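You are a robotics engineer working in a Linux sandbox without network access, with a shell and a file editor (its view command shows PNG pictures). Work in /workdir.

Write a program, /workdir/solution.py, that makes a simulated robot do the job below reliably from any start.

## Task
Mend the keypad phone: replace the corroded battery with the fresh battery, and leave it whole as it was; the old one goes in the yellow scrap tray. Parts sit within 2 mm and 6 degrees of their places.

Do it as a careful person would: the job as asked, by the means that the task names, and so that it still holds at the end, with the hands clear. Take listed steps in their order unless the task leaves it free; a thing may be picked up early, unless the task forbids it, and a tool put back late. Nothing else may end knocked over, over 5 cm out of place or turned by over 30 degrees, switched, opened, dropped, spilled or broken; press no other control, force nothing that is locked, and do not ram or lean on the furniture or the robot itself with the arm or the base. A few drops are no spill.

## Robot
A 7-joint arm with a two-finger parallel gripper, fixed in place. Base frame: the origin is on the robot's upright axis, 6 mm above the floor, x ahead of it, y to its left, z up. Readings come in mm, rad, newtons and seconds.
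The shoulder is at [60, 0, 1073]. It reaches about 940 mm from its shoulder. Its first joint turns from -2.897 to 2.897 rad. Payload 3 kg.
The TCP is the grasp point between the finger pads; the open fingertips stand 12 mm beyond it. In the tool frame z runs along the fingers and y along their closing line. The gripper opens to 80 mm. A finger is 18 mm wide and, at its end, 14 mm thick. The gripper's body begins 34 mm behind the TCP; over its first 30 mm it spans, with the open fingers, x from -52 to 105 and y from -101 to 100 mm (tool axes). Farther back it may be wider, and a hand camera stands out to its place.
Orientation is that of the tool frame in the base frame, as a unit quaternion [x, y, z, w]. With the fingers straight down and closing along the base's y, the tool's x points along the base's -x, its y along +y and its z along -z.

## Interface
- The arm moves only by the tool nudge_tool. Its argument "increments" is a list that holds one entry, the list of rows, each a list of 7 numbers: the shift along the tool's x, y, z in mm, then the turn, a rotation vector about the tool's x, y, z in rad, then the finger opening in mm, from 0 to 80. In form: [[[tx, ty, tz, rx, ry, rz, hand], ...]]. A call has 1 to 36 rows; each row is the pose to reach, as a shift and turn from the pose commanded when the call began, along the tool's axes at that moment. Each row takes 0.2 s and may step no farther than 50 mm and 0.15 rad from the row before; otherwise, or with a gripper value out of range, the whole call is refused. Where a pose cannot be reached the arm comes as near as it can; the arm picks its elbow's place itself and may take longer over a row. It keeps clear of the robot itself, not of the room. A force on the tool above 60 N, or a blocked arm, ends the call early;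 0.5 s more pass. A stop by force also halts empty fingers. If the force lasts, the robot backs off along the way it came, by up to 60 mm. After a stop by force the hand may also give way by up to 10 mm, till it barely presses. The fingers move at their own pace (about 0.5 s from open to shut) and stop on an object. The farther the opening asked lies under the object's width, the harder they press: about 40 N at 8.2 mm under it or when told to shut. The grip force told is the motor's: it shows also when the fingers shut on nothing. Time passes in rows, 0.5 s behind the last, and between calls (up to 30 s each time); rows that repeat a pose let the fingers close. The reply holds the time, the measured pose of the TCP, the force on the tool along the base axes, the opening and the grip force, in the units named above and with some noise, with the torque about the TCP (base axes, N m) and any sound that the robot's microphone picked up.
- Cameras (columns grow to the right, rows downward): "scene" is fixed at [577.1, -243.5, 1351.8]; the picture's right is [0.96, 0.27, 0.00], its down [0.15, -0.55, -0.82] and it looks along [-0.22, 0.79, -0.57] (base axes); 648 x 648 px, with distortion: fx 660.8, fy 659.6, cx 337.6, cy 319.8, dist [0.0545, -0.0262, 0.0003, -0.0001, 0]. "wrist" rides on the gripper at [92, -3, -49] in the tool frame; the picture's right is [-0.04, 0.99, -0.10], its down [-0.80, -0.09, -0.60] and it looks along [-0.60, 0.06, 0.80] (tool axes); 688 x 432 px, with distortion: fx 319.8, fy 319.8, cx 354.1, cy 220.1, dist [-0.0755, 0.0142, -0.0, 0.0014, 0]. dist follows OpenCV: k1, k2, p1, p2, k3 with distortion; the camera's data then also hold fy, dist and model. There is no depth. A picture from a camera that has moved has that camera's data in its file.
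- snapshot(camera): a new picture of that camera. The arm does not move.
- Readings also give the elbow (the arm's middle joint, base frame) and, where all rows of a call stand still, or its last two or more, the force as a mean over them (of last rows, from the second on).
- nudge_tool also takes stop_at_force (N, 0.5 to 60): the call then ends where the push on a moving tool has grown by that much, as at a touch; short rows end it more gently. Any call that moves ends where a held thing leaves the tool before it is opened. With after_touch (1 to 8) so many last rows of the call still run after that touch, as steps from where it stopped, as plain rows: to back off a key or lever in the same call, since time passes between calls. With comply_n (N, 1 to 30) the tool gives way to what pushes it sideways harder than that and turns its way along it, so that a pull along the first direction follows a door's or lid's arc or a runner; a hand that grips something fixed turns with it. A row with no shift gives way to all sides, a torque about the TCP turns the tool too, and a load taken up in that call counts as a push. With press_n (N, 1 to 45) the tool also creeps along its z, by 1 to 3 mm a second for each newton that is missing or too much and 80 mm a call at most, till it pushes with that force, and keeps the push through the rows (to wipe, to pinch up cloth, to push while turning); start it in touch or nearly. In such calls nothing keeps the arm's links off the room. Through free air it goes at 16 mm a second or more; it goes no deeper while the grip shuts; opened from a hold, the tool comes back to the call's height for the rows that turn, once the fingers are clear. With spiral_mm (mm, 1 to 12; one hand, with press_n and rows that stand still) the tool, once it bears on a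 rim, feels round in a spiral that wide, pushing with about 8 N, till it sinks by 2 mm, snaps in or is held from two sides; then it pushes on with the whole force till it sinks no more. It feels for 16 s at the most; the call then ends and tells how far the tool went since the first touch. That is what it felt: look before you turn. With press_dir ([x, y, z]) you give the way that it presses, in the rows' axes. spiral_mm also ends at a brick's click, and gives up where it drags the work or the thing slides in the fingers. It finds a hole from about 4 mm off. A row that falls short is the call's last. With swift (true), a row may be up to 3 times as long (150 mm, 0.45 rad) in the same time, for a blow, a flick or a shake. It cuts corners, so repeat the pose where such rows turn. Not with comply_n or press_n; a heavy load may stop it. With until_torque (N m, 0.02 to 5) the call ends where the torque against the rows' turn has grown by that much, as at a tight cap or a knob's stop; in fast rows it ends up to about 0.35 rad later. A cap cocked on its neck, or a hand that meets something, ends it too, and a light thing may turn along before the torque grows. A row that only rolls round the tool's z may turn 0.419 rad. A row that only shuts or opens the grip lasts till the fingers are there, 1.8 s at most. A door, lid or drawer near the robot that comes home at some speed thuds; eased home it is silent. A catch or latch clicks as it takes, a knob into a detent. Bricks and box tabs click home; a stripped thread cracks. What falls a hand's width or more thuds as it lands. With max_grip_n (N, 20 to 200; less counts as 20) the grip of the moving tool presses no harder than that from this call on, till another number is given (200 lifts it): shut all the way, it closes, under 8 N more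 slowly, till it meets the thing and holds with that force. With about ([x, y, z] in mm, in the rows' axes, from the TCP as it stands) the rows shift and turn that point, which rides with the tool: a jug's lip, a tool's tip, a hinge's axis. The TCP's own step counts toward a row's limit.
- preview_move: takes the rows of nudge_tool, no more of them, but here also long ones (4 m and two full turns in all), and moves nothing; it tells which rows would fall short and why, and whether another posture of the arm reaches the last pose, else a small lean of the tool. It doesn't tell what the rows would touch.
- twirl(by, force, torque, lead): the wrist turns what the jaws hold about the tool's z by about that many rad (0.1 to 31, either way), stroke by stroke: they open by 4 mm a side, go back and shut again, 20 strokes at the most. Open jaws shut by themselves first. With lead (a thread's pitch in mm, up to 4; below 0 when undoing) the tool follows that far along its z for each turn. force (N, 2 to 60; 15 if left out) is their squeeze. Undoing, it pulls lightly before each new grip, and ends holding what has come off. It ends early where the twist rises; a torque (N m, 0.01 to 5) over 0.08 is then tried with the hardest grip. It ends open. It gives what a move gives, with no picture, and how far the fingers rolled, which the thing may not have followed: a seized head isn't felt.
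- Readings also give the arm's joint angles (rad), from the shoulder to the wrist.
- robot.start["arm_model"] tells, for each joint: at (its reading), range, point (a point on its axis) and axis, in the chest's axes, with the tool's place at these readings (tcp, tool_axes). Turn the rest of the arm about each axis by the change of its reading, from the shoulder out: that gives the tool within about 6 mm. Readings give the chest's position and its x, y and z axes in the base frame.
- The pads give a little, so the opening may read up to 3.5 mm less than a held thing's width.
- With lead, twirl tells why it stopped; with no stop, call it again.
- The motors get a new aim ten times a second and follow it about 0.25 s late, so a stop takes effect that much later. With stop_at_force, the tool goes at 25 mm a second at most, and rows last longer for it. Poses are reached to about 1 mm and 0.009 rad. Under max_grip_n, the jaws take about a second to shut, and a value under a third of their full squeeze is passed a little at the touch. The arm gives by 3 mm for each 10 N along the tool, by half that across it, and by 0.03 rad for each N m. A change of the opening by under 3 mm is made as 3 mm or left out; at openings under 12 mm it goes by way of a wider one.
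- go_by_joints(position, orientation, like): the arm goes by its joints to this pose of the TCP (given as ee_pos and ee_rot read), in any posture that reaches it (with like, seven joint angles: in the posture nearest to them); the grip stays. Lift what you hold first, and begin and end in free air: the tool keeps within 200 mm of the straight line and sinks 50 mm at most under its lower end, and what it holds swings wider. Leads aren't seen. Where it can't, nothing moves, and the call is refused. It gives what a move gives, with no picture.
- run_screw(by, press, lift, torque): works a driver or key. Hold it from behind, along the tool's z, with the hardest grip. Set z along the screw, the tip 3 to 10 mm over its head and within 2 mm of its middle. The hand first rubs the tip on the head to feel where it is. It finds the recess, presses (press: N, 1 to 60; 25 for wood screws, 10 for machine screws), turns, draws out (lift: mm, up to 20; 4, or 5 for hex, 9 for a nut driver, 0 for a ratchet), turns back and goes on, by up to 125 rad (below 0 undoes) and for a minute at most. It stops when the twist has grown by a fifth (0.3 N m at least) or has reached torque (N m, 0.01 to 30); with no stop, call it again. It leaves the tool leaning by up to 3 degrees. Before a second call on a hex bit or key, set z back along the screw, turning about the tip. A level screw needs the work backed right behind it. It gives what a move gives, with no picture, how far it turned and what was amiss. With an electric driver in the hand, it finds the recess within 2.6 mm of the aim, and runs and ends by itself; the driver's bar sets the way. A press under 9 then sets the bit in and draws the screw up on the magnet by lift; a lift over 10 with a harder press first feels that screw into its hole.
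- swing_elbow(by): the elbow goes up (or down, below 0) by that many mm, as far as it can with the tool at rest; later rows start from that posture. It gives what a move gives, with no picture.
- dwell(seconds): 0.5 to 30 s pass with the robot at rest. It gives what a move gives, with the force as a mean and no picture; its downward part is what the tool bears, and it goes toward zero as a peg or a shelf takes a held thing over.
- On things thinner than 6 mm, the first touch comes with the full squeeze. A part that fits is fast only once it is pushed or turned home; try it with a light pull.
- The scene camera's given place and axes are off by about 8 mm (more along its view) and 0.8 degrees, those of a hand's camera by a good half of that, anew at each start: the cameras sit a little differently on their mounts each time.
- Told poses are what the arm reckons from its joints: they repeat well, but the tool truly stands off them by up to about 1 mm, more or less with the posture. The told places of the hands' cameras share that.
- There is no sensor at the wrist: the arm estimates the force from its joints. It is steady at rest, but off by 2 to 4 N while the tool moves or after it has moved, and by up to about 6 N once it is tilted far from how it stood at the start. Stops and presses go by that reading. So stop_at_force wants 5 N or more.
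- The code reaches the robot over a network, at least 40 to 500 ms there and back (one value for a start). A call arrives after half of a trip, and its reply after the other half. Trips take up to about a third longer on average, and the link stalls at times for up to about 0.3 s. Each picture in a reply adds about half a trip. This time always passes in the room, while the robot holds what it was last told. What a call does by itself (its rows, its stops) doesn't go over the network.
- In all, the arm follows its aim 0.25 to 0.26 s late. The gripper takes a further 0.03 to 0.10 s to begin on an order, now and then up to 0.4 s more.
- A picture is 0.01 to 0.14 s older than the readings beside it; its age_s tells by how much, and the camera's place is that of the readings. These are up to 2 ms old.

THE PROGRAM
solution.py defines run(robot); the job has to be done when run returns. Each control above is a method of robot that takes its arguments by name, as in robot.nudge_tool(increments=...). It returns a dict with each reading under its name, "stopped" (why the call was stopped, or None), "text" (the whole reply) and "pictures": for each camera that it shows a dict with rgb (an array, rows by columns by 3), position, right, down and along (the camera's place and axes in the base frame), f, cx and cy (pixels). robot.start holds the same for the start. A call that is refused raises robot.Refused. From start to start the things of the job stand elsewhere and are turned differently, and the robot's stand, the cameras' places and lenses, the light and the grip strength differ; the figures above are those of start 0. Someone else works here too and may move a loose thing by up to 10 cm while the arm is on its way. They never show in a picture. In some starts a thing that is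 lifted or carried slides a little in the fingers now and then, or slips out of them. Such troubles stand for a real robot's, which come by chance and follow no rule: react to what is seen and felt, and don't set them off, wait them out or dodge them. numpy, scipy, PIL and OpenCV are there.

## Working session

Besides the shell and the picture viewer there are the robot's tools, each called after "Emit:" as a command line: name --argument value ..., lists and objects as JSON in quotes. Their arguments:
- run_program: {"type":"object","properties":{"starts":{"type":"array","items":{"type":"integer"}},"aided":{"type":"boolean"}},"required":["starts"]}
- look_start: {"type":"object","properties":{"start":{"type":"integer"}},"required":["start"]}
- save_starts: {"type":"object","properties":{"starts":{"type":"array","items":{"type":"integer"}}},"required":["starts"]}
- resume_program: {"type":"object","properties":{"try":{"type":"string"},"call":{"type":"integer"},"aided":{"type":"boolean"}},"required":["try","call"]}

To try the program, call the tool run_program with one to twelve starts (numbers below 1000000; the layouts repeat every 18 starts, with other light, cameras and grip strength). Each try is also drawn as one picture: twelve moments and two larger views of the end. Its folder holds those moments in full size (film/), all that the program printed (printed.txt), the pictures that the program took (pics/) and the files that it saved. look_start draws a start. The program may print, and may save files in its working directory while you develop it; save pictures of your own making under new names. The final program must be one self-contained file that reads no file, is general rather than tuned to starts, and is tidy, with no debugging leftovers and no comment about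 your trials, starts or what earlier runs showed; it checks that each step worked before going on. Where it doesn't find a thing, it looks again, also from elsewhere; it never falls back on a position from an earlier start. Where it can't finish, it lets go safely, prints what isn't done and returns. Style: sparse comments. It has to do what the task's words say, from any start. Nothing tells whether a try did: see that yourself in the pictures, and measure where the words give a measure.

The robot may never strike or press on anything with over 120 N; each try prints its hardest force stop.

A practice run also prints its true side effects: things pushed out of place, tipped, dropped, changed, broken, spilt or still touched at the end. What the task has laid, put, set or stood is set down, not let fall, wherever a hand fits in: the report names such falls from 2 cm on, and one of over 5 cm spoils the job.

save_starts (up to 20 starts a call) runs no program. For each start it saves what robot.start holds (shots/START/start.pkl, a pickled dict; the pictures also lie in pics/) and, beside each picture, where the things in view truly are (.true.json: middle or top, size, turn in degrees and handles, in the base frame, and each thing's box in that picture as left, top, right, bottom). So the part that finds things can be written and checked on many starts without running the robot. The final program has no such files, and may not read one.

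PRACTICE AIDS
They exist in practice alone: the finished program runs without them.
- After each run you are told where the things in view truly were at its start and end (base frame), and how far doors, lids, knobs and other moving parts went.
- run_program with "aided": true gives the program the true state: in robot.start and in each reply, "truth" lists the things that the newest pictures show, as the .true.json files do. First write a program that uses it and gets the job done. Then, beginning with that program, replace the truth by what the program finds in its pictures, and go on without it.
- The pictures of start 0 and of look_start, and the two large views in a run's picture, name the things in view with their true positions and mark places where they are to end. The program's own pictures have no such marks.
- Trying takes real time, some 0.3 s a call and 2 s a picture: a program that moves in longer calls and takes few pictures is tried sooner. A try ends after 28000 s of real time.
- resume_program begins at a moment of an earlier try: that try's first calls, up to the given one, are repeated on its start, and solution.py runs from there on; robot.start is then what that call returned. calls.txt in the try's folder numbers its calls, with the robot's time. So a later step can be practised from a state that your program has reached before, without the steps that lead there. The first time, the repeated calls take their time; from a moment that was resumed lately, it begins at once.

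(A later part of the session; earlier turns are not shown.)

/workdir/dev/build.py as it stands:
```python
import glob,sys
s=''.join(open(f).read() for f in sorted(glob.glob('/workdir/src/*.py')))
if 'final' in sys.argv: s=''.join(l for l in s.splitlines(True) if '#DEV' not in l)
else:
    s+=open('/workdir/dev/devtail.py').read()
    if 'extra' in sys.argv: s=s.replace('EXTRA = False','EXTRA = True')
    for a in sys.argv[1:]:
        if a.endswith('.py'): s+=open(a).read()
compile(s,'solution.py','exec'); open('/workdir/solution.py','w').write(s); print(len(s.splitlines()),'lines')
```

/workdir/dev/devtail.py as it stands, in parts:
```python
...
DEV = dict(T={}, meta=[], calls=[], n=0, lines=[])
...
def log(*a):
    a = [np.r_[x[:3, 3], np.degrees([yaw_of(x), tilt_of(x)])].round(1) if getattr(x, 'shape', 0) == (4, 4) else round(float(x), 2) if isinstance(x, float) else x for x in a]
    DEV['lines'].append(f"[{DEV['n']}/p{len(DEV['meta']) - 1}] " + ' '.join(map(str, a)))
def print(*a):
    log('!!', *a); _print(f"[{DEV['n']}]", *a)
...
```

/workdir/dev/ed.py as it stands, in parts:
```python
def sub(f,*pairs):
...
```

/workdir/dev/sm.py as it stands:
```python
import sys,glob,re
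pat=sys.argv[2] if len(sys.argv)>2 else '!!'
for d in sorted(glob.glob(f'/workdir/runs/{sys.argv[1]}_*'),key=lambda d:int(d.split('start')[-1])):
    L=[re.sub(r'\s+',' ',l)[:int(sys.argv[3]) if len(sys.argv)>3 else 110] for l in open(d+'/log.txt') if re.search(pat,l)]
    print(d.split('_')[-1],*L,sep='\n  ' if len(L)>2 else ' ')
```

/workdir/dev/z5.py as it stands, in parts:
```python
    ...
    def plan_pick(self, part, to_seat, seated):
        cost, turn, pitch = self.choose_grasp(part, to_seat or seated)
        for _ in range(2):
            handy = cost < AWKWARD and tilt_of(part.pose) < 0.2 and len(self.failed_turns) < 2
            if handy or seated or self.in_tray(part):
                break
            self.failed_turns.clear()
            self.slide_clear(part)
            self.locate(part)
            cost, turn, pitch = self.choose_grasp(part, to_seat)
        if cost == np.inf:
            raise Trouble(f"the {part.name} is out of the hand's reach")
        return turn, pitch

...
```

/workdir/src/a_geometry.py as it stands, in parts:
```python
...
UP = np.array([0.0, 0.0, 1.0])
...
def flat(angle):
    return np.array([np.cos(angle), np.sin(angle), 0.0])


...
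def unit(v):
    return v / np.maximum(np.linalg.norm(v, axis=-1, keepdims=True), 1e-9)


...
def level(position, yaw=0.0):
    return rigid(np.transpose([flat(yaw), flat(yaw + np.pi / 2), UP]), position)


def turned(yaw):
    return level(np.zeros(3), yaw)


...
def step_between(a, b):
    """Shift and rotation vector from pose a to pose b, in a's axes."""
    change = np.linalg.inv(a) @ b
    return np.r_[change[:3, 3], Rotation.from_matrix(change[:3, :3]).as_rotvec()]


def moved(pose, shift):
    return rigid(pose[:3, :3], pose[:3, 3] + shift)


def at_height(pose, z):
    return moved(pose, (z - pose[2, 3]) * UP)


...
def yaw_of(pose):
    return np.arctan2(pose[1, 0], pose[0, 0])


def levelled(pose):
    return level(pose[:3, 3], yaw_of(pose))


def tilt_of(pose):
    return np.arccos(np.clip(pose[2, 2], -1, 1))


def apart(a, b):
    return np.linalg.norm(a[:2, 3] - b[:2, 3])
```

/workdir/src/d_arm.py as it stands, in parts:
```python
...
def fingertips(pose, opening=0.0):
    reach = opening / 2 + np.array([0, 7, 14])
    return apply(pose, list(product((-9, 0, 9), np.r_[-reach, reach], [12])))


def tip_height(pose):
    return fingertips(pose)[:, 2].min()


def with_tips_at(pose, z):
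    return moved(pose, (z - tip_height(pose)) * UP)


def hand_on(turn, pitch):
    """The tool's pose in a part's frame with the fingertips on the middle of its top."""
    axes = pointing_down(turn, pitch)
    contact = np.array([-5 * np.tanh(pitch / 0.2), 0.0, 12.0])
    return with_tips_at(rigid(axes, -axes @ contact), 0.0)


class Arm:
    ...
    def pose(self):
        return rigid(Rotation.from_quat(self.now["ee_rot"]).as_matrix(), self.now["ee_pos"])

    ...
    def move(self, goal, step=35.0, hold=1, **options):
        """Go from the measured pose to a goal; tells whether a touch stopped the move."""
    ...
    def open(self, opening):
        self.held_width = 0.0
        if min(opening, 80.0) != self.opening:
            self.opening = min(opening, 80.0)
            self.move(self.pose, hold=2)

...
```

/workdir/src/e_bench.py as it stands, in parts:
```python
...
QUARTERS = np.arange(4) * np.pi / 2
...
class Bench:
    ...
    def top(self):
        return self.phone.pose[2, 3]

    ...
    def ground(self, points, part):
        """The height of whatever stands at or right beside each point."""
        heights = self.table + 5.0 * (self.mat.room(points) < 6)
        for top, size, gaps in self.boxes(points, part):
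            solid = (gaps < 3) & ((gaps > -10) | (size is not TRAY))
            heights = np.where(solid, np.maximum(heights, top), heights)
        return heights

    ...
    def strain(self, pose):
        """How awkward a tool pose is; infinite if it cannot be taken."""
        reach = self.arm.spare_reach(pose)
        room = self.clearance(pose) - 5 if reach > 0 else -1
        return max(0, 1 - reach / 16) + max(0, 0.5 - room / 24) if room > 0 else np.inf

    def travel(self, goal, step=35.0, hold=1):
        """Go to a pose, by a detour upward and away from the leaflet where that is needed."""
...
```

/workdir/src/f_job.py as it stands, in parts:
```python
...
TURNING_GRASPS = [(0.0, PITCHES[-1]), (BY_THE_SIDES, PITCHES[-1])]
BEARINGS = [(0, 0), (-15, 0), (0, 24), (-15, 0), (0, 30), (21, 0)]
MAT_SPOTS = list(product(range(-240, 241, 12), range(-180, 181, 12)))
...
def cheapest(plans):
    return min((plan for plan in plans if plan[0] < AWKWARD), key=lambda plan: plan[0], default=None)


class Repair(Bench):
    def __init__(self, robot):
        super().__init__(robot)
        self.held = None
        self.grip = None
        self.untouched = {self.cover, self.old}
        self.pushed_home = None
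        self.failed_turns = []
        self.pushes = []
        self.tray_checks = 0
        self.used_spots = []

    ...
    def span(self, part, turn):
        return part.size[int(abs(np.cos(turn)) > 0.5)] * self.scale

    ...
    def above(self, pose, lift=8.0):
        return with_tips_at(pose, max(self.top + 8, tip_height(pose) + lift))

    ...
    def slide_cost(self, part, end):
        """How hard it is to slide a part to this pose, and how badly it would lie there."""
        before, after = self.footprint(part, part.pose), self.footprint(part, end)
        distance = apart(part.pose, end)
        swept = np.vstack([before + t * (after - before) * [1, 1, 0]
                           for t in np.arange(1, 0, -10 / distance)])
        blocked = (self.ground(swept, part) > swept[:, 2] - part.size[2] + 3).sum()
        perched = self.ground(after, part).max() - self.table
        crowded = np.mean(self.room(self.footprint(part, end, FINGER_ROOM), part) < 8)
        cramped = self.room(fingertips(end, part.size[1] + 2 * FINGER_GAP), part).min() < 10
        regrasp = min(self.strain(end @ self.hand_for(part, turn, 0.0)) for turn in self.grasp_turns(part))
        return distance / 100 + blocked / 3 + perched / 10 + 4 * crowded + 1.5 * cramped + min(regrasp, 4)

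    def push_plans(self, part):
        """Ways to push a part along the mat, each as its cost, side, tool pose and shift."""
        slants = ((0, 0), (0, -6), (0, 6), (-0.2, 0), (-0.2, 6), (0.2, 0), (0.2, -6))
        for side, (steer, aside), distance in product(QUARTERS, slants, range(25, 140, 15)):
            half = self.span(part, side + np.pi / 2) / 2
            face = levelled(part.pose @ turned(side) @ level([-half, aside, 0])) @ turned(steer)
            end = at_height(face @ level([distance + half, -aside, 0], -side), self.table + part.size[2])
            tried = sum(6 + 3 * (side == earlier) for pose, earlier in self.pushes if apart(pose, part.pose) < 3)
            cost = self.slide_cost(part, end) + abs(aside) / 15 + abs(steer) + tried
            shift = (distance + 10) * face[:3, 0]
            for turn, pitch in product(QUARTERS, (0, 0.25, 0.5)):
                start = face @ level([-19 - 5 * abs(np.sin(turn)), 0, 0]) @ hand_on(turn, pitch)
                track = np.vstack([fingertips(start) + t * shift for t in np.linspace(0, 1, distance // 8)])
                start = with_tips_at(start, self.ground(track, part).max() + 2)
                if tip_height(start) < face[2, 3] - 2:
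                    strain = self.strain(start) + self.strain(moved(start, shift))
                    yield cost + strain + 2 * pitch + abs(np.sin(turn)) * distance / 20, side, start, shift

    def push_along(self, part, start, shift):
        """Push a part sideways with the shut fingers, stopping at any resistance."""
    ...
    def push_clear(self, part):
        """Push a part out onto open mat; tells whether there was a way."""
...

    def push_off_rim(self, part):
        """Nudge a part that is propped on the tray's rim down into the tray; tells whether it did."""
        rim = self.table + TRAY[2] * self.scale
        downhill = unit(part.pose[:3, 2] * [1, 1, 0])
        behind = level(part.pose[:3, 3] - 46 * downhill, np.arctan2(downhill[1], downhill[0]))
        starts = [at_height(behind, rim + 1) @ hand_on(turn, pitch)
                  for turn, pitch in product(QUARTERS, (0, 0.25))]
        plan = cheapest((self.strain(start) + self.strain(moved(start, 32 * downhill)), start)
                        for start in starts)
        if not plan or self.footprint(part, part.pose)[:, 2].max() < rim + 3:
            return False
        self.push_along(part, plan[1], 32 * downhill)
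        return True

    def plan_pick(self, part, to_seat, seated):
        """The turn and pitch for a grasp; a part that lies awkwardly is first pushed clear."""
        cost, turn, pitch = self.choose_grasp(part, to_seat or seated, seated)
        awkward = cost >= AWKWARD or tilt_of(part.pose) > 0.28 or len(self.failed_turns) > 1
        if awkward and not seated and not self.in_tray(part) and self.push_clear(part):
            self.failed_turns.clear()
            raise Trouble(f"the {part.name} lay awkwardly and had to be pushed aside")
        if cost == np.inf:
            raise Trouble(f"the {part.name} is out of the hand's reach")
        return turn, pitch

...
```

View /workdir/runs/050_start71/film.png

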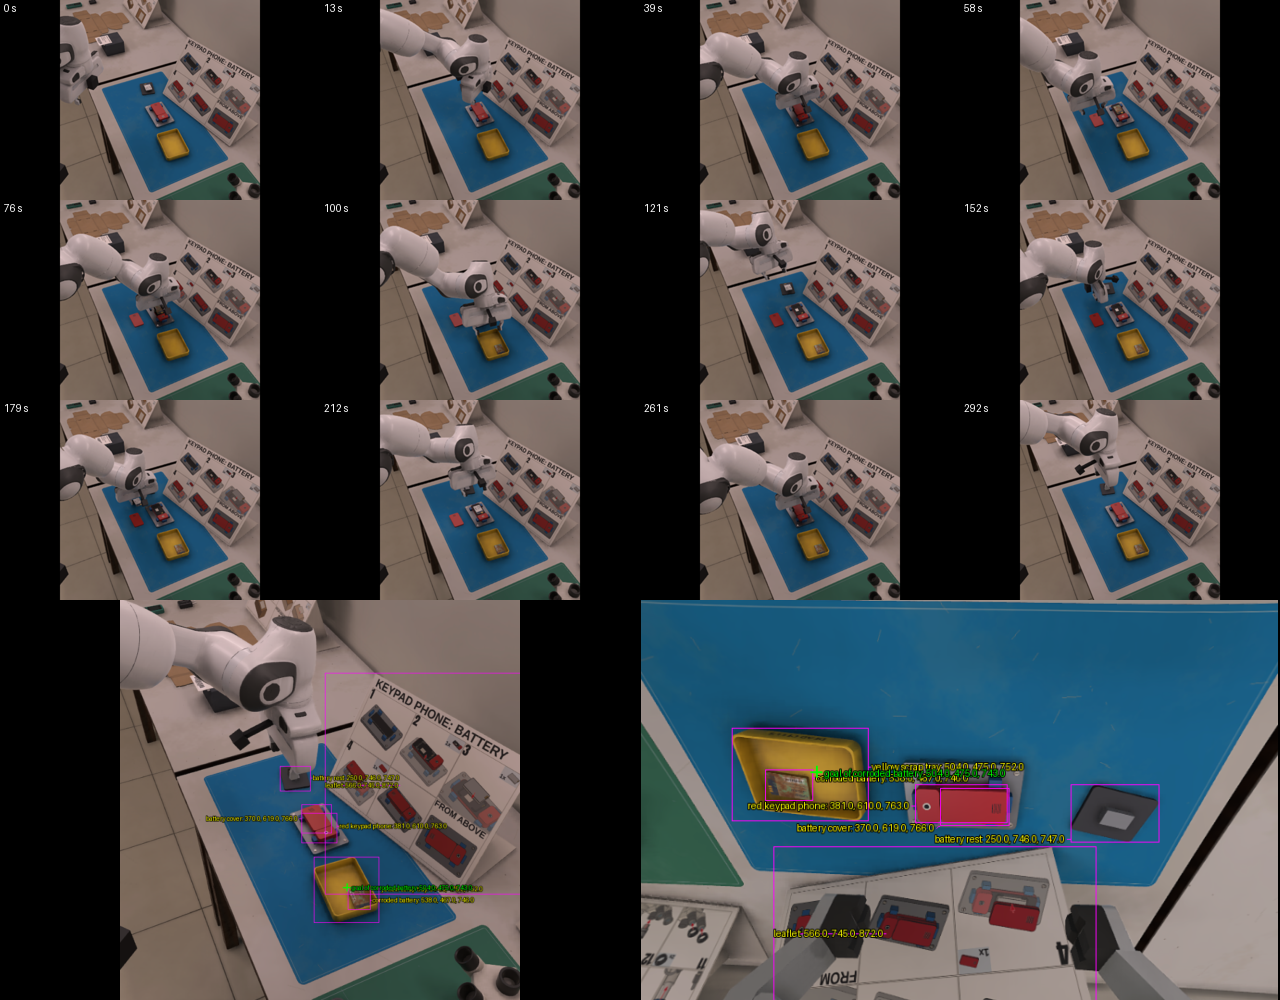

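```bash
cd /workdir/dev; python3 data.py 3 0.62 049_start1008:0,2,3,5,8,11; cat t_park.py | head -50; cat t_lean.py | head -40; cat state.py
```

```text
from t_lean import *
def full(run):
    M,f,b=bench(run); V=[view_of(m,f.mount) for m in M[1:9]]
    b.board=find_board(V,f.pose[:3,3]); b.mat=Mat(V[:3],at_height(f.pose,b.table))
    for part in (b.tray,b.fresh):
        S=[(resemblance(part.face,v,p,b.scale),p) for v in V[:3] for p in search(part.face,v,[b.table+18],b.scale,b.allowed)]
        part.pose=max(S,key=lambda e:e[0])[1]
    b.fixtures=[(b.mat.frame@level([x*b.scale,0,0]),np.multiply(z,b.scale)) for x,z in JIG_BOXES]+[(at_height(b.fresh.pose,b.table),BATTERY_STAND)]
    b.old.pose=b.tray.pose; b.arm.now=dict(ee_pos=M[9]['pos'],ee_rot=M[9]['quat'])
    return M,f,b
if __name__=='__main__':
  ims=[]
  for run in runs('040'):
    M,f,b=full(run); im=np.dstack([(b.mat.free>0)*80]*3).astype(np.uint8); cnt=[]
    for part,ch in ((b.cover,0),(b.fresh,1)):
        part.overturned=True; n=0
        R=[b.hand_for(part,*g) for g in TURNING_GRASPS]
        for (x,y),turn in product(MAT_SPOTS,np.arange(-3,4)/2):
            pose=at_height(b.seat(part)@level([x,y,0],turn),b.table+part.size[2])
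            if b.mat.room(pose[None,:3,3])[0]>20 and min(b.strain(pose@r) for r in R)<9 and b.room(b.footprint(part,pose,FINGER_ROOM),part).min()>6:
                c=(apply(np.linalg.inv(b.mat.frame),pose[:3,3])[:2]/3+b.mat.HALF).astype(int); im[c[1]-1:c[1]+2,c[0]-1:c[0]+2,ch]=255; n+=1
        b.held=part; b.grip=np.linalg.inv(R[0]); pl=[p[0] for p in b.trip_plans() if p[0]<20]
        cnt.append((n,len(pl)))
    print(run,cnt); ims.append(im)
  sheet(ims,'/workdir/pics/m.png',4,1.2)
from lib import *
import lib,pickle,time; lib.VERBOSE=False
st=pickle.load(open('/workdir/shots/0/start.pkl','rb'))
class R: start=st
def bench(run):
    M,f=calib2(run); b=Repair(R); b.phone.pose,b.scale=f.pose,f.scale
    L=lines(run,'old in bay')
    if L:
        v=view_of(M[L[0][0]],f.mount); s=fit(top_edges,[v],b.seat(b.old),f.scale,LEVEL_SLACK/5); b.old.face.pattern=hues(v.flatten(s.pose,(25,15),f.scale)[0])
    return M,f,b
if __name__=='__main__':
  tot=[];t0=time.time()
  for run,got in pickle.load(open('leaning.pkl','rb')):
    M,f,b=bench(run); out={}; seen=set()
    for k,n,tilt,c in got:
        key=(n,c,tuple(np.round(np.array(M[k]['pos'])/10)))
        if key in seen: continue
        seen.add(key)
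        part={'corroded battery':b.old,'fresh battery':b.fresh,'battery cover':b.cover}[n]; part.overturned=tilt>90
        v=view_of(M[k],f.mount)
        r=b.sighting(part,v); r=None if r is None else Fit(r[1],1,0,1)
        if r is None or r.support<0.35: s='none'; ok=0
        else:
            e=np.linalg.norm(apply(r.pose,[0,0,-part.size[2]/2])-c); t=np.degrees(tilt_of(r.pose)); s=f'{e:.0f}mm/{t:.0f}d'; ok=1+(e<8 and abs(t-min(tilt,180-tilt))<7) if e<40 else -1
        tot.append(ok); out.setdefault((n[:9],tilt),[]).append(s)
    for key in out: print(run[-4:],key,*out[key])
  print({k:tot.count(k) for k in (-1,0,1,2)},time.time()-t0)
"""state.py RUN steps 'python that sets part poses'  -> solution.py that resumes with the survey of RUN"""
from lib import *
import lib, pickle, sys, base64, zlib, os
lib.VERBOSE=False
run,first,extra=sys.argv[1],int(sys.argv[2]),sys.argv[3]
M,f=calib2(run); V=[view_of(m,f.mount) for m in M[1:9]]
board=find_board(V,f.pose[:3,3]); mat=Mat(V[:3],at_height(f.pose,f.pose[2,3]-31*f.scale)); mat.free=mat.free.astype(np.float32).round()
st=pickle.load(open('/workdir/shots/0/start.pkl','rb'))
cam=dict(M[1]['cam'],rgb=np.zeros((2,2,3)))
start={'arm_model':st['arm_model'],'chest position':st['chest position'],'pictures':{'wrist':cam},'ee_pos':M[1]['pos'],'ee_rot':M[1]['quat']}
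L=lines(run,'old in bay'); pat=None
if L:
    v=view_of(M[L[0][0]],f.mount); pat=hues(v.flatten(f.pose@level(BATTERY_SEAT*f.scale),(25,15),f.scale)[0])
call=int(sys.argv[4]); P={}
def pose_of(x): return level(x[:3],np.radians(x[3]))
for n,t in dict(tray='scrap tray',fresh='fresh battery',cover='cover',old='corroded battery').items():
    L=lines(run,'located '+t); A=[l for l in L if int(re.match(r'\[(\d+)',l[2])[1])>call]
    P[n]=pose_of((A[:1] or L[-1:])[0][1]) if L else f.pose
stand=max([(resemblance(FR,v,p,f.scale),p) for FR in [LABEL] for v in V[:3] for p in search(FR,v,[f.pose[2,3]-13],f.scale,lambda p:mat.outside(p[:3,3]).max()<0 and board.clearance([p[:3,3]])>0)],key=lambda e:e[0])[1]
if first<2: P['fresh']=stand
def plain(x): return {k:plain(v) for k,v in x.items()} if isinstance(x,dict) else x.tolist() if hasattr(x,'tolist') else x
S=plain(dict(start=start,pose=f.pose,scale=f.scale,mount=f.mount,board=board.__dict__,mat=mat.__dict__,pat=pat,P=P))
open('tmp_state.py','w').write(f'''
import base64, zlib
def _run(robot):
    S = pickle.loads(zlib.decompress(base64.b64decode({base64.b64encode(zlib.compress(pickle.dumps(S)))!r})))
    robot.start = S['start']; r = Repair(robot); r.arm.now = robot.now = robot.r.dwell(seconds=0.5); r.arm.opening = r.arm.width
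    A = np.array
    r.phone.pose, r.scale, r.arm.mount = A(S['pose']), S['scale'], A(S['mount'])
    r.board = Board(A(S['board']['pose']), S['board']['half_width']); r.mat = Mat.__new__(Mat); r.mat.__dict__ = {{k: A(v) for k, v in S['mat'].items()}}
    if S['pat']: r.old.face.pattern = A(S['pat'], np.float32)
    for n, p in S['P'].items(): getattr(r, n).pose = A(p)
    r.fixtures = [(r.mat.frame @ level([x * r.scale, 0, 0]), np.multiply(z, r.scale)) for x, z in JIG_BOXES] + [(at_height(A({stand.tolist()}), r.table), BATTERY_STAND)]
    r.untouched = {{r.old}} if {first} < 1 else set()
    {extra}
    for step in [r.take_off_cover, r.scrap_old_battery, r.fit_fresh_battery, r.close_phone, r.stand_back][{first}:]:
        print(step.__name__, r.carry_out(step))
''')
os.system('python3 build.py tmp_state.py')Traceback (most recent call last):
  File "/workdir/dev/data.py", line 24, in <module>
    for k, m in enumerate(load(run)):
                          ~~~~^^^^^
  File "/workdir/dev/data.py", line 5, in load
    assert len(fs) == len(M), (len(fs), len(M))
           ^^^^^^^^^^^^^^^^^
AssertionError: (155, 156)
```

View /workdir/pics/m.png

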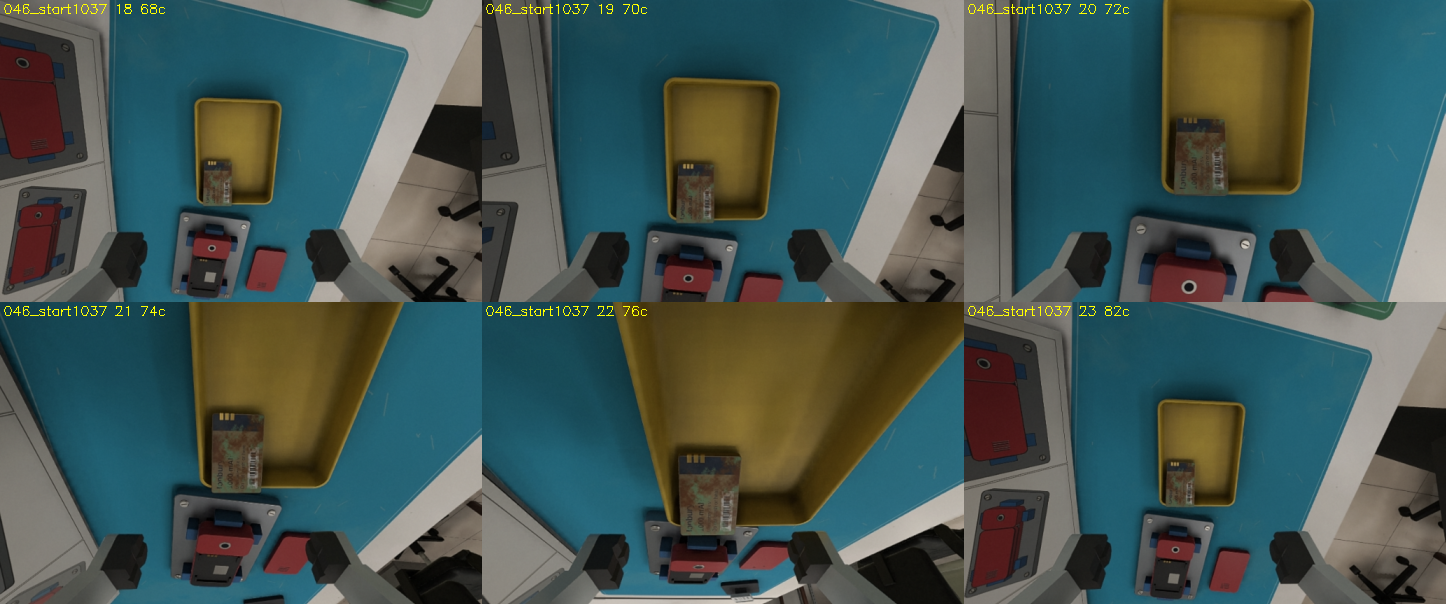

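```bash
cd /workdir/runs/049_start1008; ls pics | head -30; python3 - <<'E'
import glob,cv2,numpy as np
fs=sorted(glob.glob('pics/*wrist.png'))
print(len(fs))
fs=[fs[i] for i in (1,2,3,4,5,6,7,9,10)]
ims=[cv2.resize(cv2.imread(f),None,fx=.66,fy=.66) for f in fs]
for f,i in zip(fs,ims): cv2.putText(i,f,(3,12),0,.45,(0,255,255))
cv2.imwrite('/workdir/pics/m.png',np.vstack([np.hstack(ims[k:k+3]) for k in (0,3,6)]))
E
```

```text
118_wrist.json
118_wrist.png
120_wrist.json
120_wrist.png
123_wrist.json
123_wrist.png
135_wrist.json
135_wrist.png
137_wrist.json
137_wrist.png
140_wrist.json
140_wrist.png
152_wrist.json
152_wrist.png
154_wrist.json
154_wrist.png
157_wrist.json
157_wrist.png
168_wrist.json
168_wrist.png
171_wrist.json
171_wrist.png
173_wrist.json
173_wrist.png
175_wrist.json
175_wrist.png
182_wrist.json
182_wrist.png
184_wrist.json
184_wrist.png
156
```

View /workdir/pics/m.png

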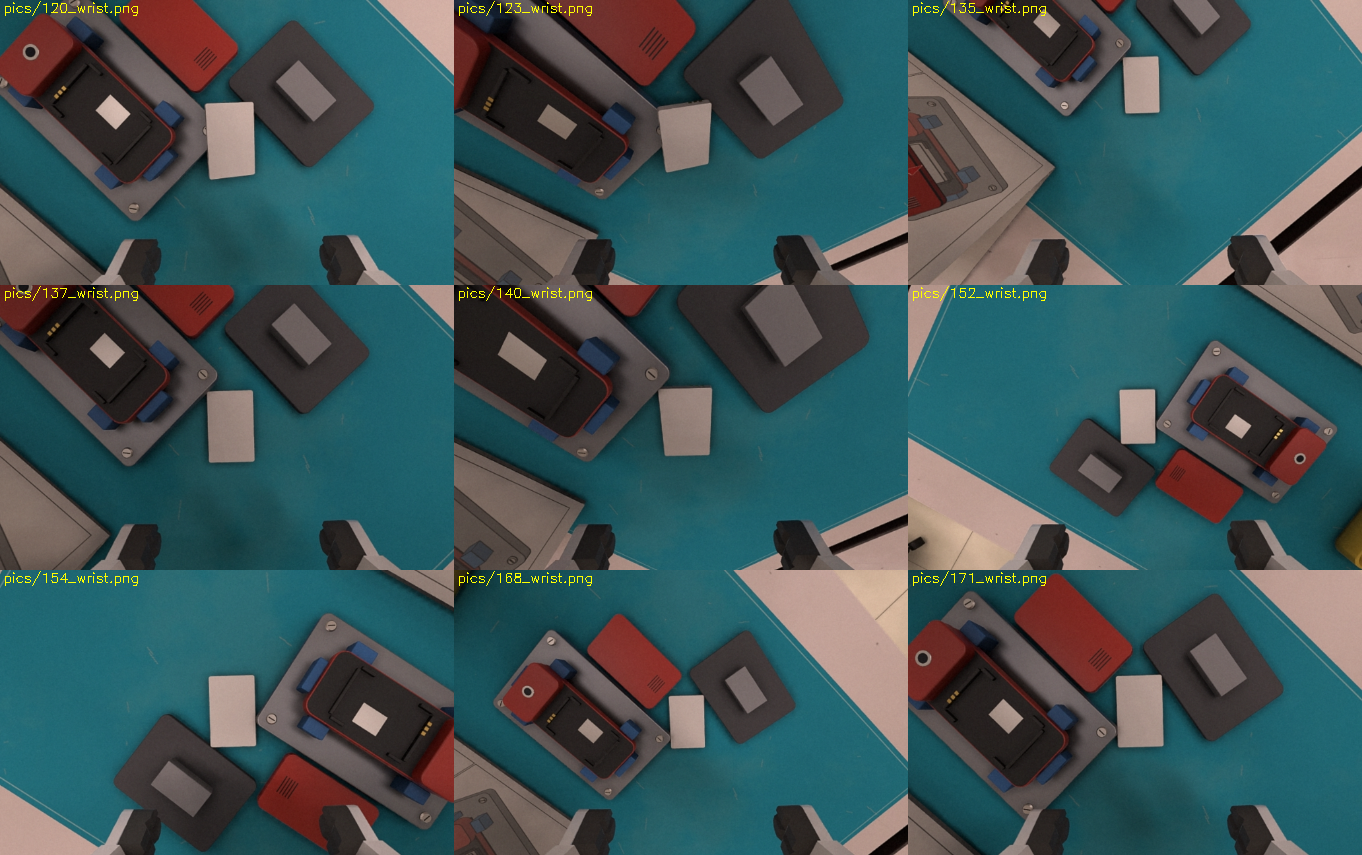

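```bash
cd /workdir/dev; sed -n 170,178p ../runs/049_start1008/calls.txt | cut -c1-160; python3 state.py 034_start1008 2 "p = r.fresh; p.pose = level([338.6, 506.8, 739], 1.47); r.locate(p); a = r.arm
    t = level(p.pose[:3, 3], 1.47) @ hand_on(0, 0); r.travel(r.above(t)); a.open(0); rest = a.force; a.move(moved(t, 3 * UP), step=3); a.lower(8); log('f', a.force - rest, a.pose[:3, 3] - t[:3, 3])
    a.move(moved(t, 50 * flat(1.47) - 2.5 * UP), step=4, hold=2); log('f', a.force - rest, a.pose[:3, 3] - t[:3, 3]); a.move(r.above(a.pose), step=8); r.locate(p); return" 90
```

```text
170 317.2 s nudge_tool
171 318.8 s nudge_tool
172 319.1 s snapshot
173 324.0 s nudge_tool
174 324.3 s snapshot
175 326.6 s nudge_tool
176 326.9 s snapshot
177 332.8 s nudge_tool
178 333.1 s snapshot
1680 lines
```

Emit:
resume_program --try "049_start1008" --call 139 --aided true

```text
start 1008: the program ran to its end; ended at 287 s after 22 calls; force stops 0; side effects: none; picture: runs/051_start1008/film.png
truly, at the start (base frame, mm): fresh battery middle [299.0, 505.0, 753.0], turned -53.0 degrees; red keypad phone middle [436.0, 491.0, 758.0], turned -52.0 degrees; battery cover middle [427.0, 502.0, 762.0], turned -52.0 degrees; scrap top [570.0, 325.0, 738.0], turned -47.0 degrees; battery rest middle [300.0, 500.0, 742.0], turned -54.0 degrees
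truly, at the end (base frame, mm): fresh battery middle [343.0, 539.0, 737.0], turned -96.0 degrees; red keypad phone middle [436.0, 491.0, 758.0], turned -52.0 degrees; battery cover middle [379.0, 446.0, 738.0], turned -52.0 degrees; corroded battery middle [553.0, 343.0, 741.0], turned -50.0 degrees; scrap top [570.0, 325.0, 738.0], turned -47.0 degrees; battery rest middle [285.0, 483.0, 742.0], turned -62.0 degrees; yellow scrap tray middle [570.0, 325.0, 747.0], turned -47.0 degrees; leaflet middle [662.0, 529.0, 867.0], turned -48.0 degrees
calls 21 pics 6 cpu 3
```

```bash
cd /workdir/dev; python3 sm.py 051 'located| f |!!' 220 | head -20
```

```text
start1008
  [7/p2] located fresh battery [338.7 506.7 738.8 -95.8 0. ] ('truth', [-1.3, -0.3, -0.2], -96.0, 180) OVERTURNED 
  [11/p2] f [ 1.43 -1.69 -0.6 ] [-0.06 0.45 0.33] 
  [12/p2] f [ 0.14 -3.75 7.56] [ 5.34 49.05 0.43] 
  [21/p5] located fresh battery [342.1 539.3 738.7 84. 0. ] ('truth', [-0.9, 0.3, -0.3], -96.0, 180) OVERTURNED 
```

```bash
cd /workdir/dev; cp -r ../src src_050; cat ed.py; python3 - <<'E'
from ed import sub
sub('f_job',
(('    def push_plans(self, part):','    def push_off_rim(self, part):'),
'''    def futility(self, part, side):
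        """The cost of sliding a part again that earlier slides have left where it is."""
        return sum(6 + 3 * (side == tried) for pose, tried in self.slides if apart(pose, part.pose) < 3)

    def stroke_strain(self, start, shift):
        return self.strain(start) + self.strain(moved(start, shift))

    def push_plans(self, part):
        """Ways to push a part from a side, each as its cost, side, tool pose and shift."""
        slants = ((0, 0), (0, -6), (0, 6), (-0.2, 0), (-0.2, 6), (0.2, 0), (0.2, -6))
        for side, (steer, aside), distance in product(QUARTERS, slants, SLIDE_LENGTHS):
            half = self.span(part, side + np.pi / 2) / 2
            face = levelled(part.pose @ turned(side) @ level([-half, aside, 0])) @ turned(steer)
            cost = self.slide_cost(part, face @ level([distance + half, -aside, 0], -side))
            cost += abs(aside) / 15 + abs(steer) + self.futility(part, side)
            shift = (distance + 10) * face[:3, 0]
            for turn, pitch in SLIDING_HANDS:
                edgewise = abs(np.sin(turn))
                start = face @ level([-19 - 5 * edgewise, 0, 0]) @ hand_on(turn, pitch)
                track = np.linspace(fingertips(start), fingertips(start) + shift, distance // 8)
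                start = with_tips_at(start, self.ground(np.vstack(track), part).max() + 2)
                if tip_height(start) < face[2, 3] - 2:
                    effort = self.stroke_strain(start, shift) + 2 * pitch + edgewise * distance / 20
                    yield cost + effort, side, start, shift

    def drag_plans(self, part):
        """Likewise, ways to draw a part that lies flat along by its top."""
        if tilt_of(part.pose) > 0.05:
            return
        for heading, distance in product(np.arange(24) * np.pi / 12, SLIDE_LENGTHS):
            shift = distance * flat(yaw_of(part.pose) + heading)
            cost = 0.5 + self.slide_cost(part, moved(part.pose, shift)) + self.futility(part, TOP)
            for turn, pitch in SLIDING_HANDS:
                start = part.pose @ hand_on(turn, pitch)
                yield cost + self.stroke_strain(start, shift) + 2 * pitch, TOP, start, shift

    def slide(self, part, start, shift, press=0.0):
        """Move a part sideways with the shut fingers, stopping at any resistance."""
        arm = self.arm
        self.travel(self.above(start))
        arm.open(0)
        arm.move(start, step=2, stop_at_force=8)
        if arm.pose[2, 3] < start[2, 3] + 1.5:
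            if press:
                arm.move(moved(start, -press * UP), step=1.5)
            arm.shift(shift, step=4, stop_at_force=9 + 2 * press)
            log('   touch', arm.pose[:3, 3] - start[:3, 3] - shift, arm.force, arm.now['stopped'])  #DEV
            part.pose = moved(part.pose, arm.pose[:3, 3] - start[:3, 3])
            arm.shift(2 * press * UP - 4 * unit(shift), hold=0)
        arm.move(self.above(arm.pose), step=12)

    def slide_clear(self, part):
        """Slide a part out onto open mat; tells whether there was a way."""
        plan = cheapest([*self.push_plans(part), *self.drag_plans(part)])
        if plan:
            _, side, start, shift = plan
            log('slide', part.name, _, side, shift @ levelled(part.pose)[:3, :3], step_between(levelled(part.pose), start), tip_height(start) - self.table)  #DEV
            self.slides.append((part.pose, side))
            self.slide(part, start, shift, press=2.5 if side == TOP else 0.0)
        return bool(plan)

'''),
('''        """How hard it is to slide a part to this pose, and how badly it would lie there."""
''','''        """How hard it is to slide a part to this place, and how badly it would lie there."""
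        end = at_height(end, self.table + part.size[2])
'''),
('self.pushes = []','self.slides = []'),
('''        plan = cheapest((self.strain(start) + self.strain(moved(start, 32 * downhill)), start)
                        for start in starts)
''','''        plan = cheapest((self.stroke_strain(start, 32 * downhill), start) for start in starts)
'''),
('self.push_along(part, plan[1]','self.slide(part, plan[1]'),
('self.push_clear(part)','self.slide_clear(part)'),
('is first pushed clear','is first slid clear'),
('had to be pushed aside','had to be slid aside'),
('BEARINGS = ','''TOP = "top"
SLIDE_LENGTHS = range(25, 140, 15)
SLIDING_HANDS = list(product(QUARTERS, (0, 0.25, 0.5)))
BEARINGS = '''),
)
E
grep -n 'def push_off_rim' -B3 -A3 ../src/f_job.py; python3 state.py 034_start1008 2 "r.fresh.pose = level([338.6, 506.8, 739], 1.47)" 90
```

```text
def sub(f,*pairs):
    p='/workdir/src/'+f+'.py'; s=open(p).read()
    for a,b in pairs:
        if isinstance(a,tuple):
            i=s.index(a[0]); j=s.index(a[1],i+1) if a[1] else len(s); s=s[:i]+b+s[j:]
        else:
            assert s.count(a)==1,(s.count(a),a); s=s.replace(a,b)
    open(p,'w').write(s)
197-            self.slide(part, start, shift, press=2.5 if side == TOP else 0.0)
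198-        return bool(plan)
199-
200:    def push_off_rim(self, part):
201-        """Nudge a part that is propped on the tray's rim down into the tray; tells whether it did."""
202-        rim = self.table + TRAY[2] * self.scale
203-        downhill = unit(part.pose[:3, 2] * [1, 1, 0])
1701 lines
```

Emit:
resume_program --try "049_start1008" --call 139 --aided true

```text
start 1008: the program ran to its end; ended at 566 s after 171 calls; force stops 0; side effects: none; picture: runs/052_start1008/film.png
truly, at the start (base frame, mm): fresh battery middle [299.0, 505.0, 753.0], turned -53.0 degrees; red keypad phone middle [436.0, 491.0, 758.0], turned -52.0 degrees; battery cover middle [427.0, 502.0, 762.0], turned -52.0 degrees; scrap top [570.0, 325.0, 738.0], turned -47.0 degrees; battery rest middle [300.0, 500.0, 742.0], turned -54.0 degrees
truly, at the end (base frame, mm): red keypad phone middle [436.0, 491.0, 758.0], turned -52.0 degrees; battery cover middle [427.0, 502.0, 762.0], turned -52.0 degrees; corroded battery middle [553.0, 343.0, 741.0], turned -50.0 degrees; scrap top [570.0, 325.0, 738.0], turned -47.0 degrees; battery rest middle [285.0, 483.0, 742.0], turned -62.0 degrees; leaflet middle [662.0, 529.0, 867.0], turned -48.0 degrees; yellow scrap tray middle [570.0, 325.0, 747.0], turned -47.0 degrees
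[14] Trouble: the fresh battery lay awkwardly and had to be slid aside.
[101] fit_fresh_battery True
[114] Trouble: the cover lay awkwardly and had to be slid aside.
[168] close_phone True
[170] stand_back True
calls 170 pics 33 cpu 18
```

```bash
cd /workdir/dev; python3 sm.py 052 'located|slide|touch|grasp|!!' 220 | head -30; cat drop.py
```

```text
start1008
  [7/p2] located fresh battery [338.7 506.7 738.9 -95.9 0. ] ('truth', [-1.3, -0.3, -0.1], -96.0, 180) OVERTURNED 
  [7/p2] grasp fresh battery [180. 0.] 23.06 211.65 15.59 
  [7/p2] slide fresh battery 9.86 top [-100. 0. 0.] [-0. 0. 12. 2.22 -2.22 -0. ] 4.55 
  [12/p2] touch [ 0.75 0.14 -0.21] [-0.2 -3.8 7. ] None 
  [14/p2] !! Trouble: the fresh battery lay awkwardly and had to be slid aside. 
  [22/p5] located fresh battery [347.8 599.5 738.7 -95.9 0. ] ('truth', [-1.2, -0.5, -0.3], -96.0, 180) OVERTURNED 
  [22/p5] grasp fresh battery [180. 0.] 3.07 126.98 15.41 
  [45/p9] located fresh battery [351.5 577.3 738.6 128.4 0. ] ('truth', [-1.5, 0.3, -0.4], -52.0, 180) OVERTURNED 
  [45/p9] grasp fresh battery [ 0. 40.] 0.37 59.74 8.17 
  [68/p13] located fresh battery [238.7 611.4 739.7 37.2 0. ] ('truth', [-1.3, 0.4, 0.7], 37.0, 0) 
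  [68/p13] grasp fresh battery [180. 0.] 0.0 109.35 25.21 
  [101/p19] located fresh battery [427.8 499.4 763.6 -51.6 0. ] ('truth', [-1.2, 0.4, -0.4], -52.0, 0) 
  [101/p19] !! fit_fresh_battery True 
  [107/p22] located cover [377.8 445.8 741.4 -52.2 0. ] ('truth', [-1.2, -0.2, 0.4], -52.0, 0) 
  [107/p22] grasp cover [180. 0.] 20.0 231.92 17.1 
  [107/p22] slide cover 0.91 top [ -0. -40. 0.] [-0. 0. 12. 2.22 -2.22 -0. ] 7.14 
  [112/p22] touch [ 0.49 0.4 -0.65] [-0.3 -1.1 4.9] None 
  [114/p22] !! Trouble: the cover lay awkwardly and had to be slid aside. 
  [122/p25] located cover [348. 423.3 741.6 -52.5 0. ] ('truth', [-1.0, 0.3, 0.6], -53.0, 0) 
  [122/p25] grasp cover [180. 0.] 0.0 234.63 17.38 
  [168/p31] located cover [425.9 502.4 765.4 -51.5 0. ] ('truth', [-1.1, 0.4, 0.4], -52.0, 0) 
  [168/p31] !! close_phone True 
  [170/p32] !! stand_back True 

_nudge = Spy.nudge_tool
def _dropping(s, **kw):
    if not hasattr(s, 'rng'):
        s.rng = np.random.default_rng(int(np.sum(s.start['pictures']['wrist']['rgb'])) + SEED); s.left = 3
    rows = kw['increments'][0]; w = s.now['gripper_width']
    if len(kw) == 1 and rows[-1][6] == 0 and 20 < w < 62 and s.now['grasp_force'] > 10 and s.left \
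            and np.linalg.norm(rows[-1][:3]) > 60 and s.rng.random() < 0.55:
        s.left -= 1
        k = int(s.rng.integers(0, max(1, len(rows) - 1)))
        rows = [r[:6] + [0.0 if i < k else w + 9] for i, r in enumerate(rows + rows[-1:] * 3)][:k + 2]
        _nudge(s, increments=[rows]); log('DROPPED', k)
        return _nudge(s, increments=[[[0, 0, -6, 0, 0, 0, w + 9]] * 2 + [[0, 0, -6, 0, 0, 0, 0]] * 2])
    return _nudge(s, **kw)
Spy.nudge_tool = _dropping
SEED = 2
```

```bash
cd /workdir/dev; python3 build.py drop.py
```

```text
1702 lines
```

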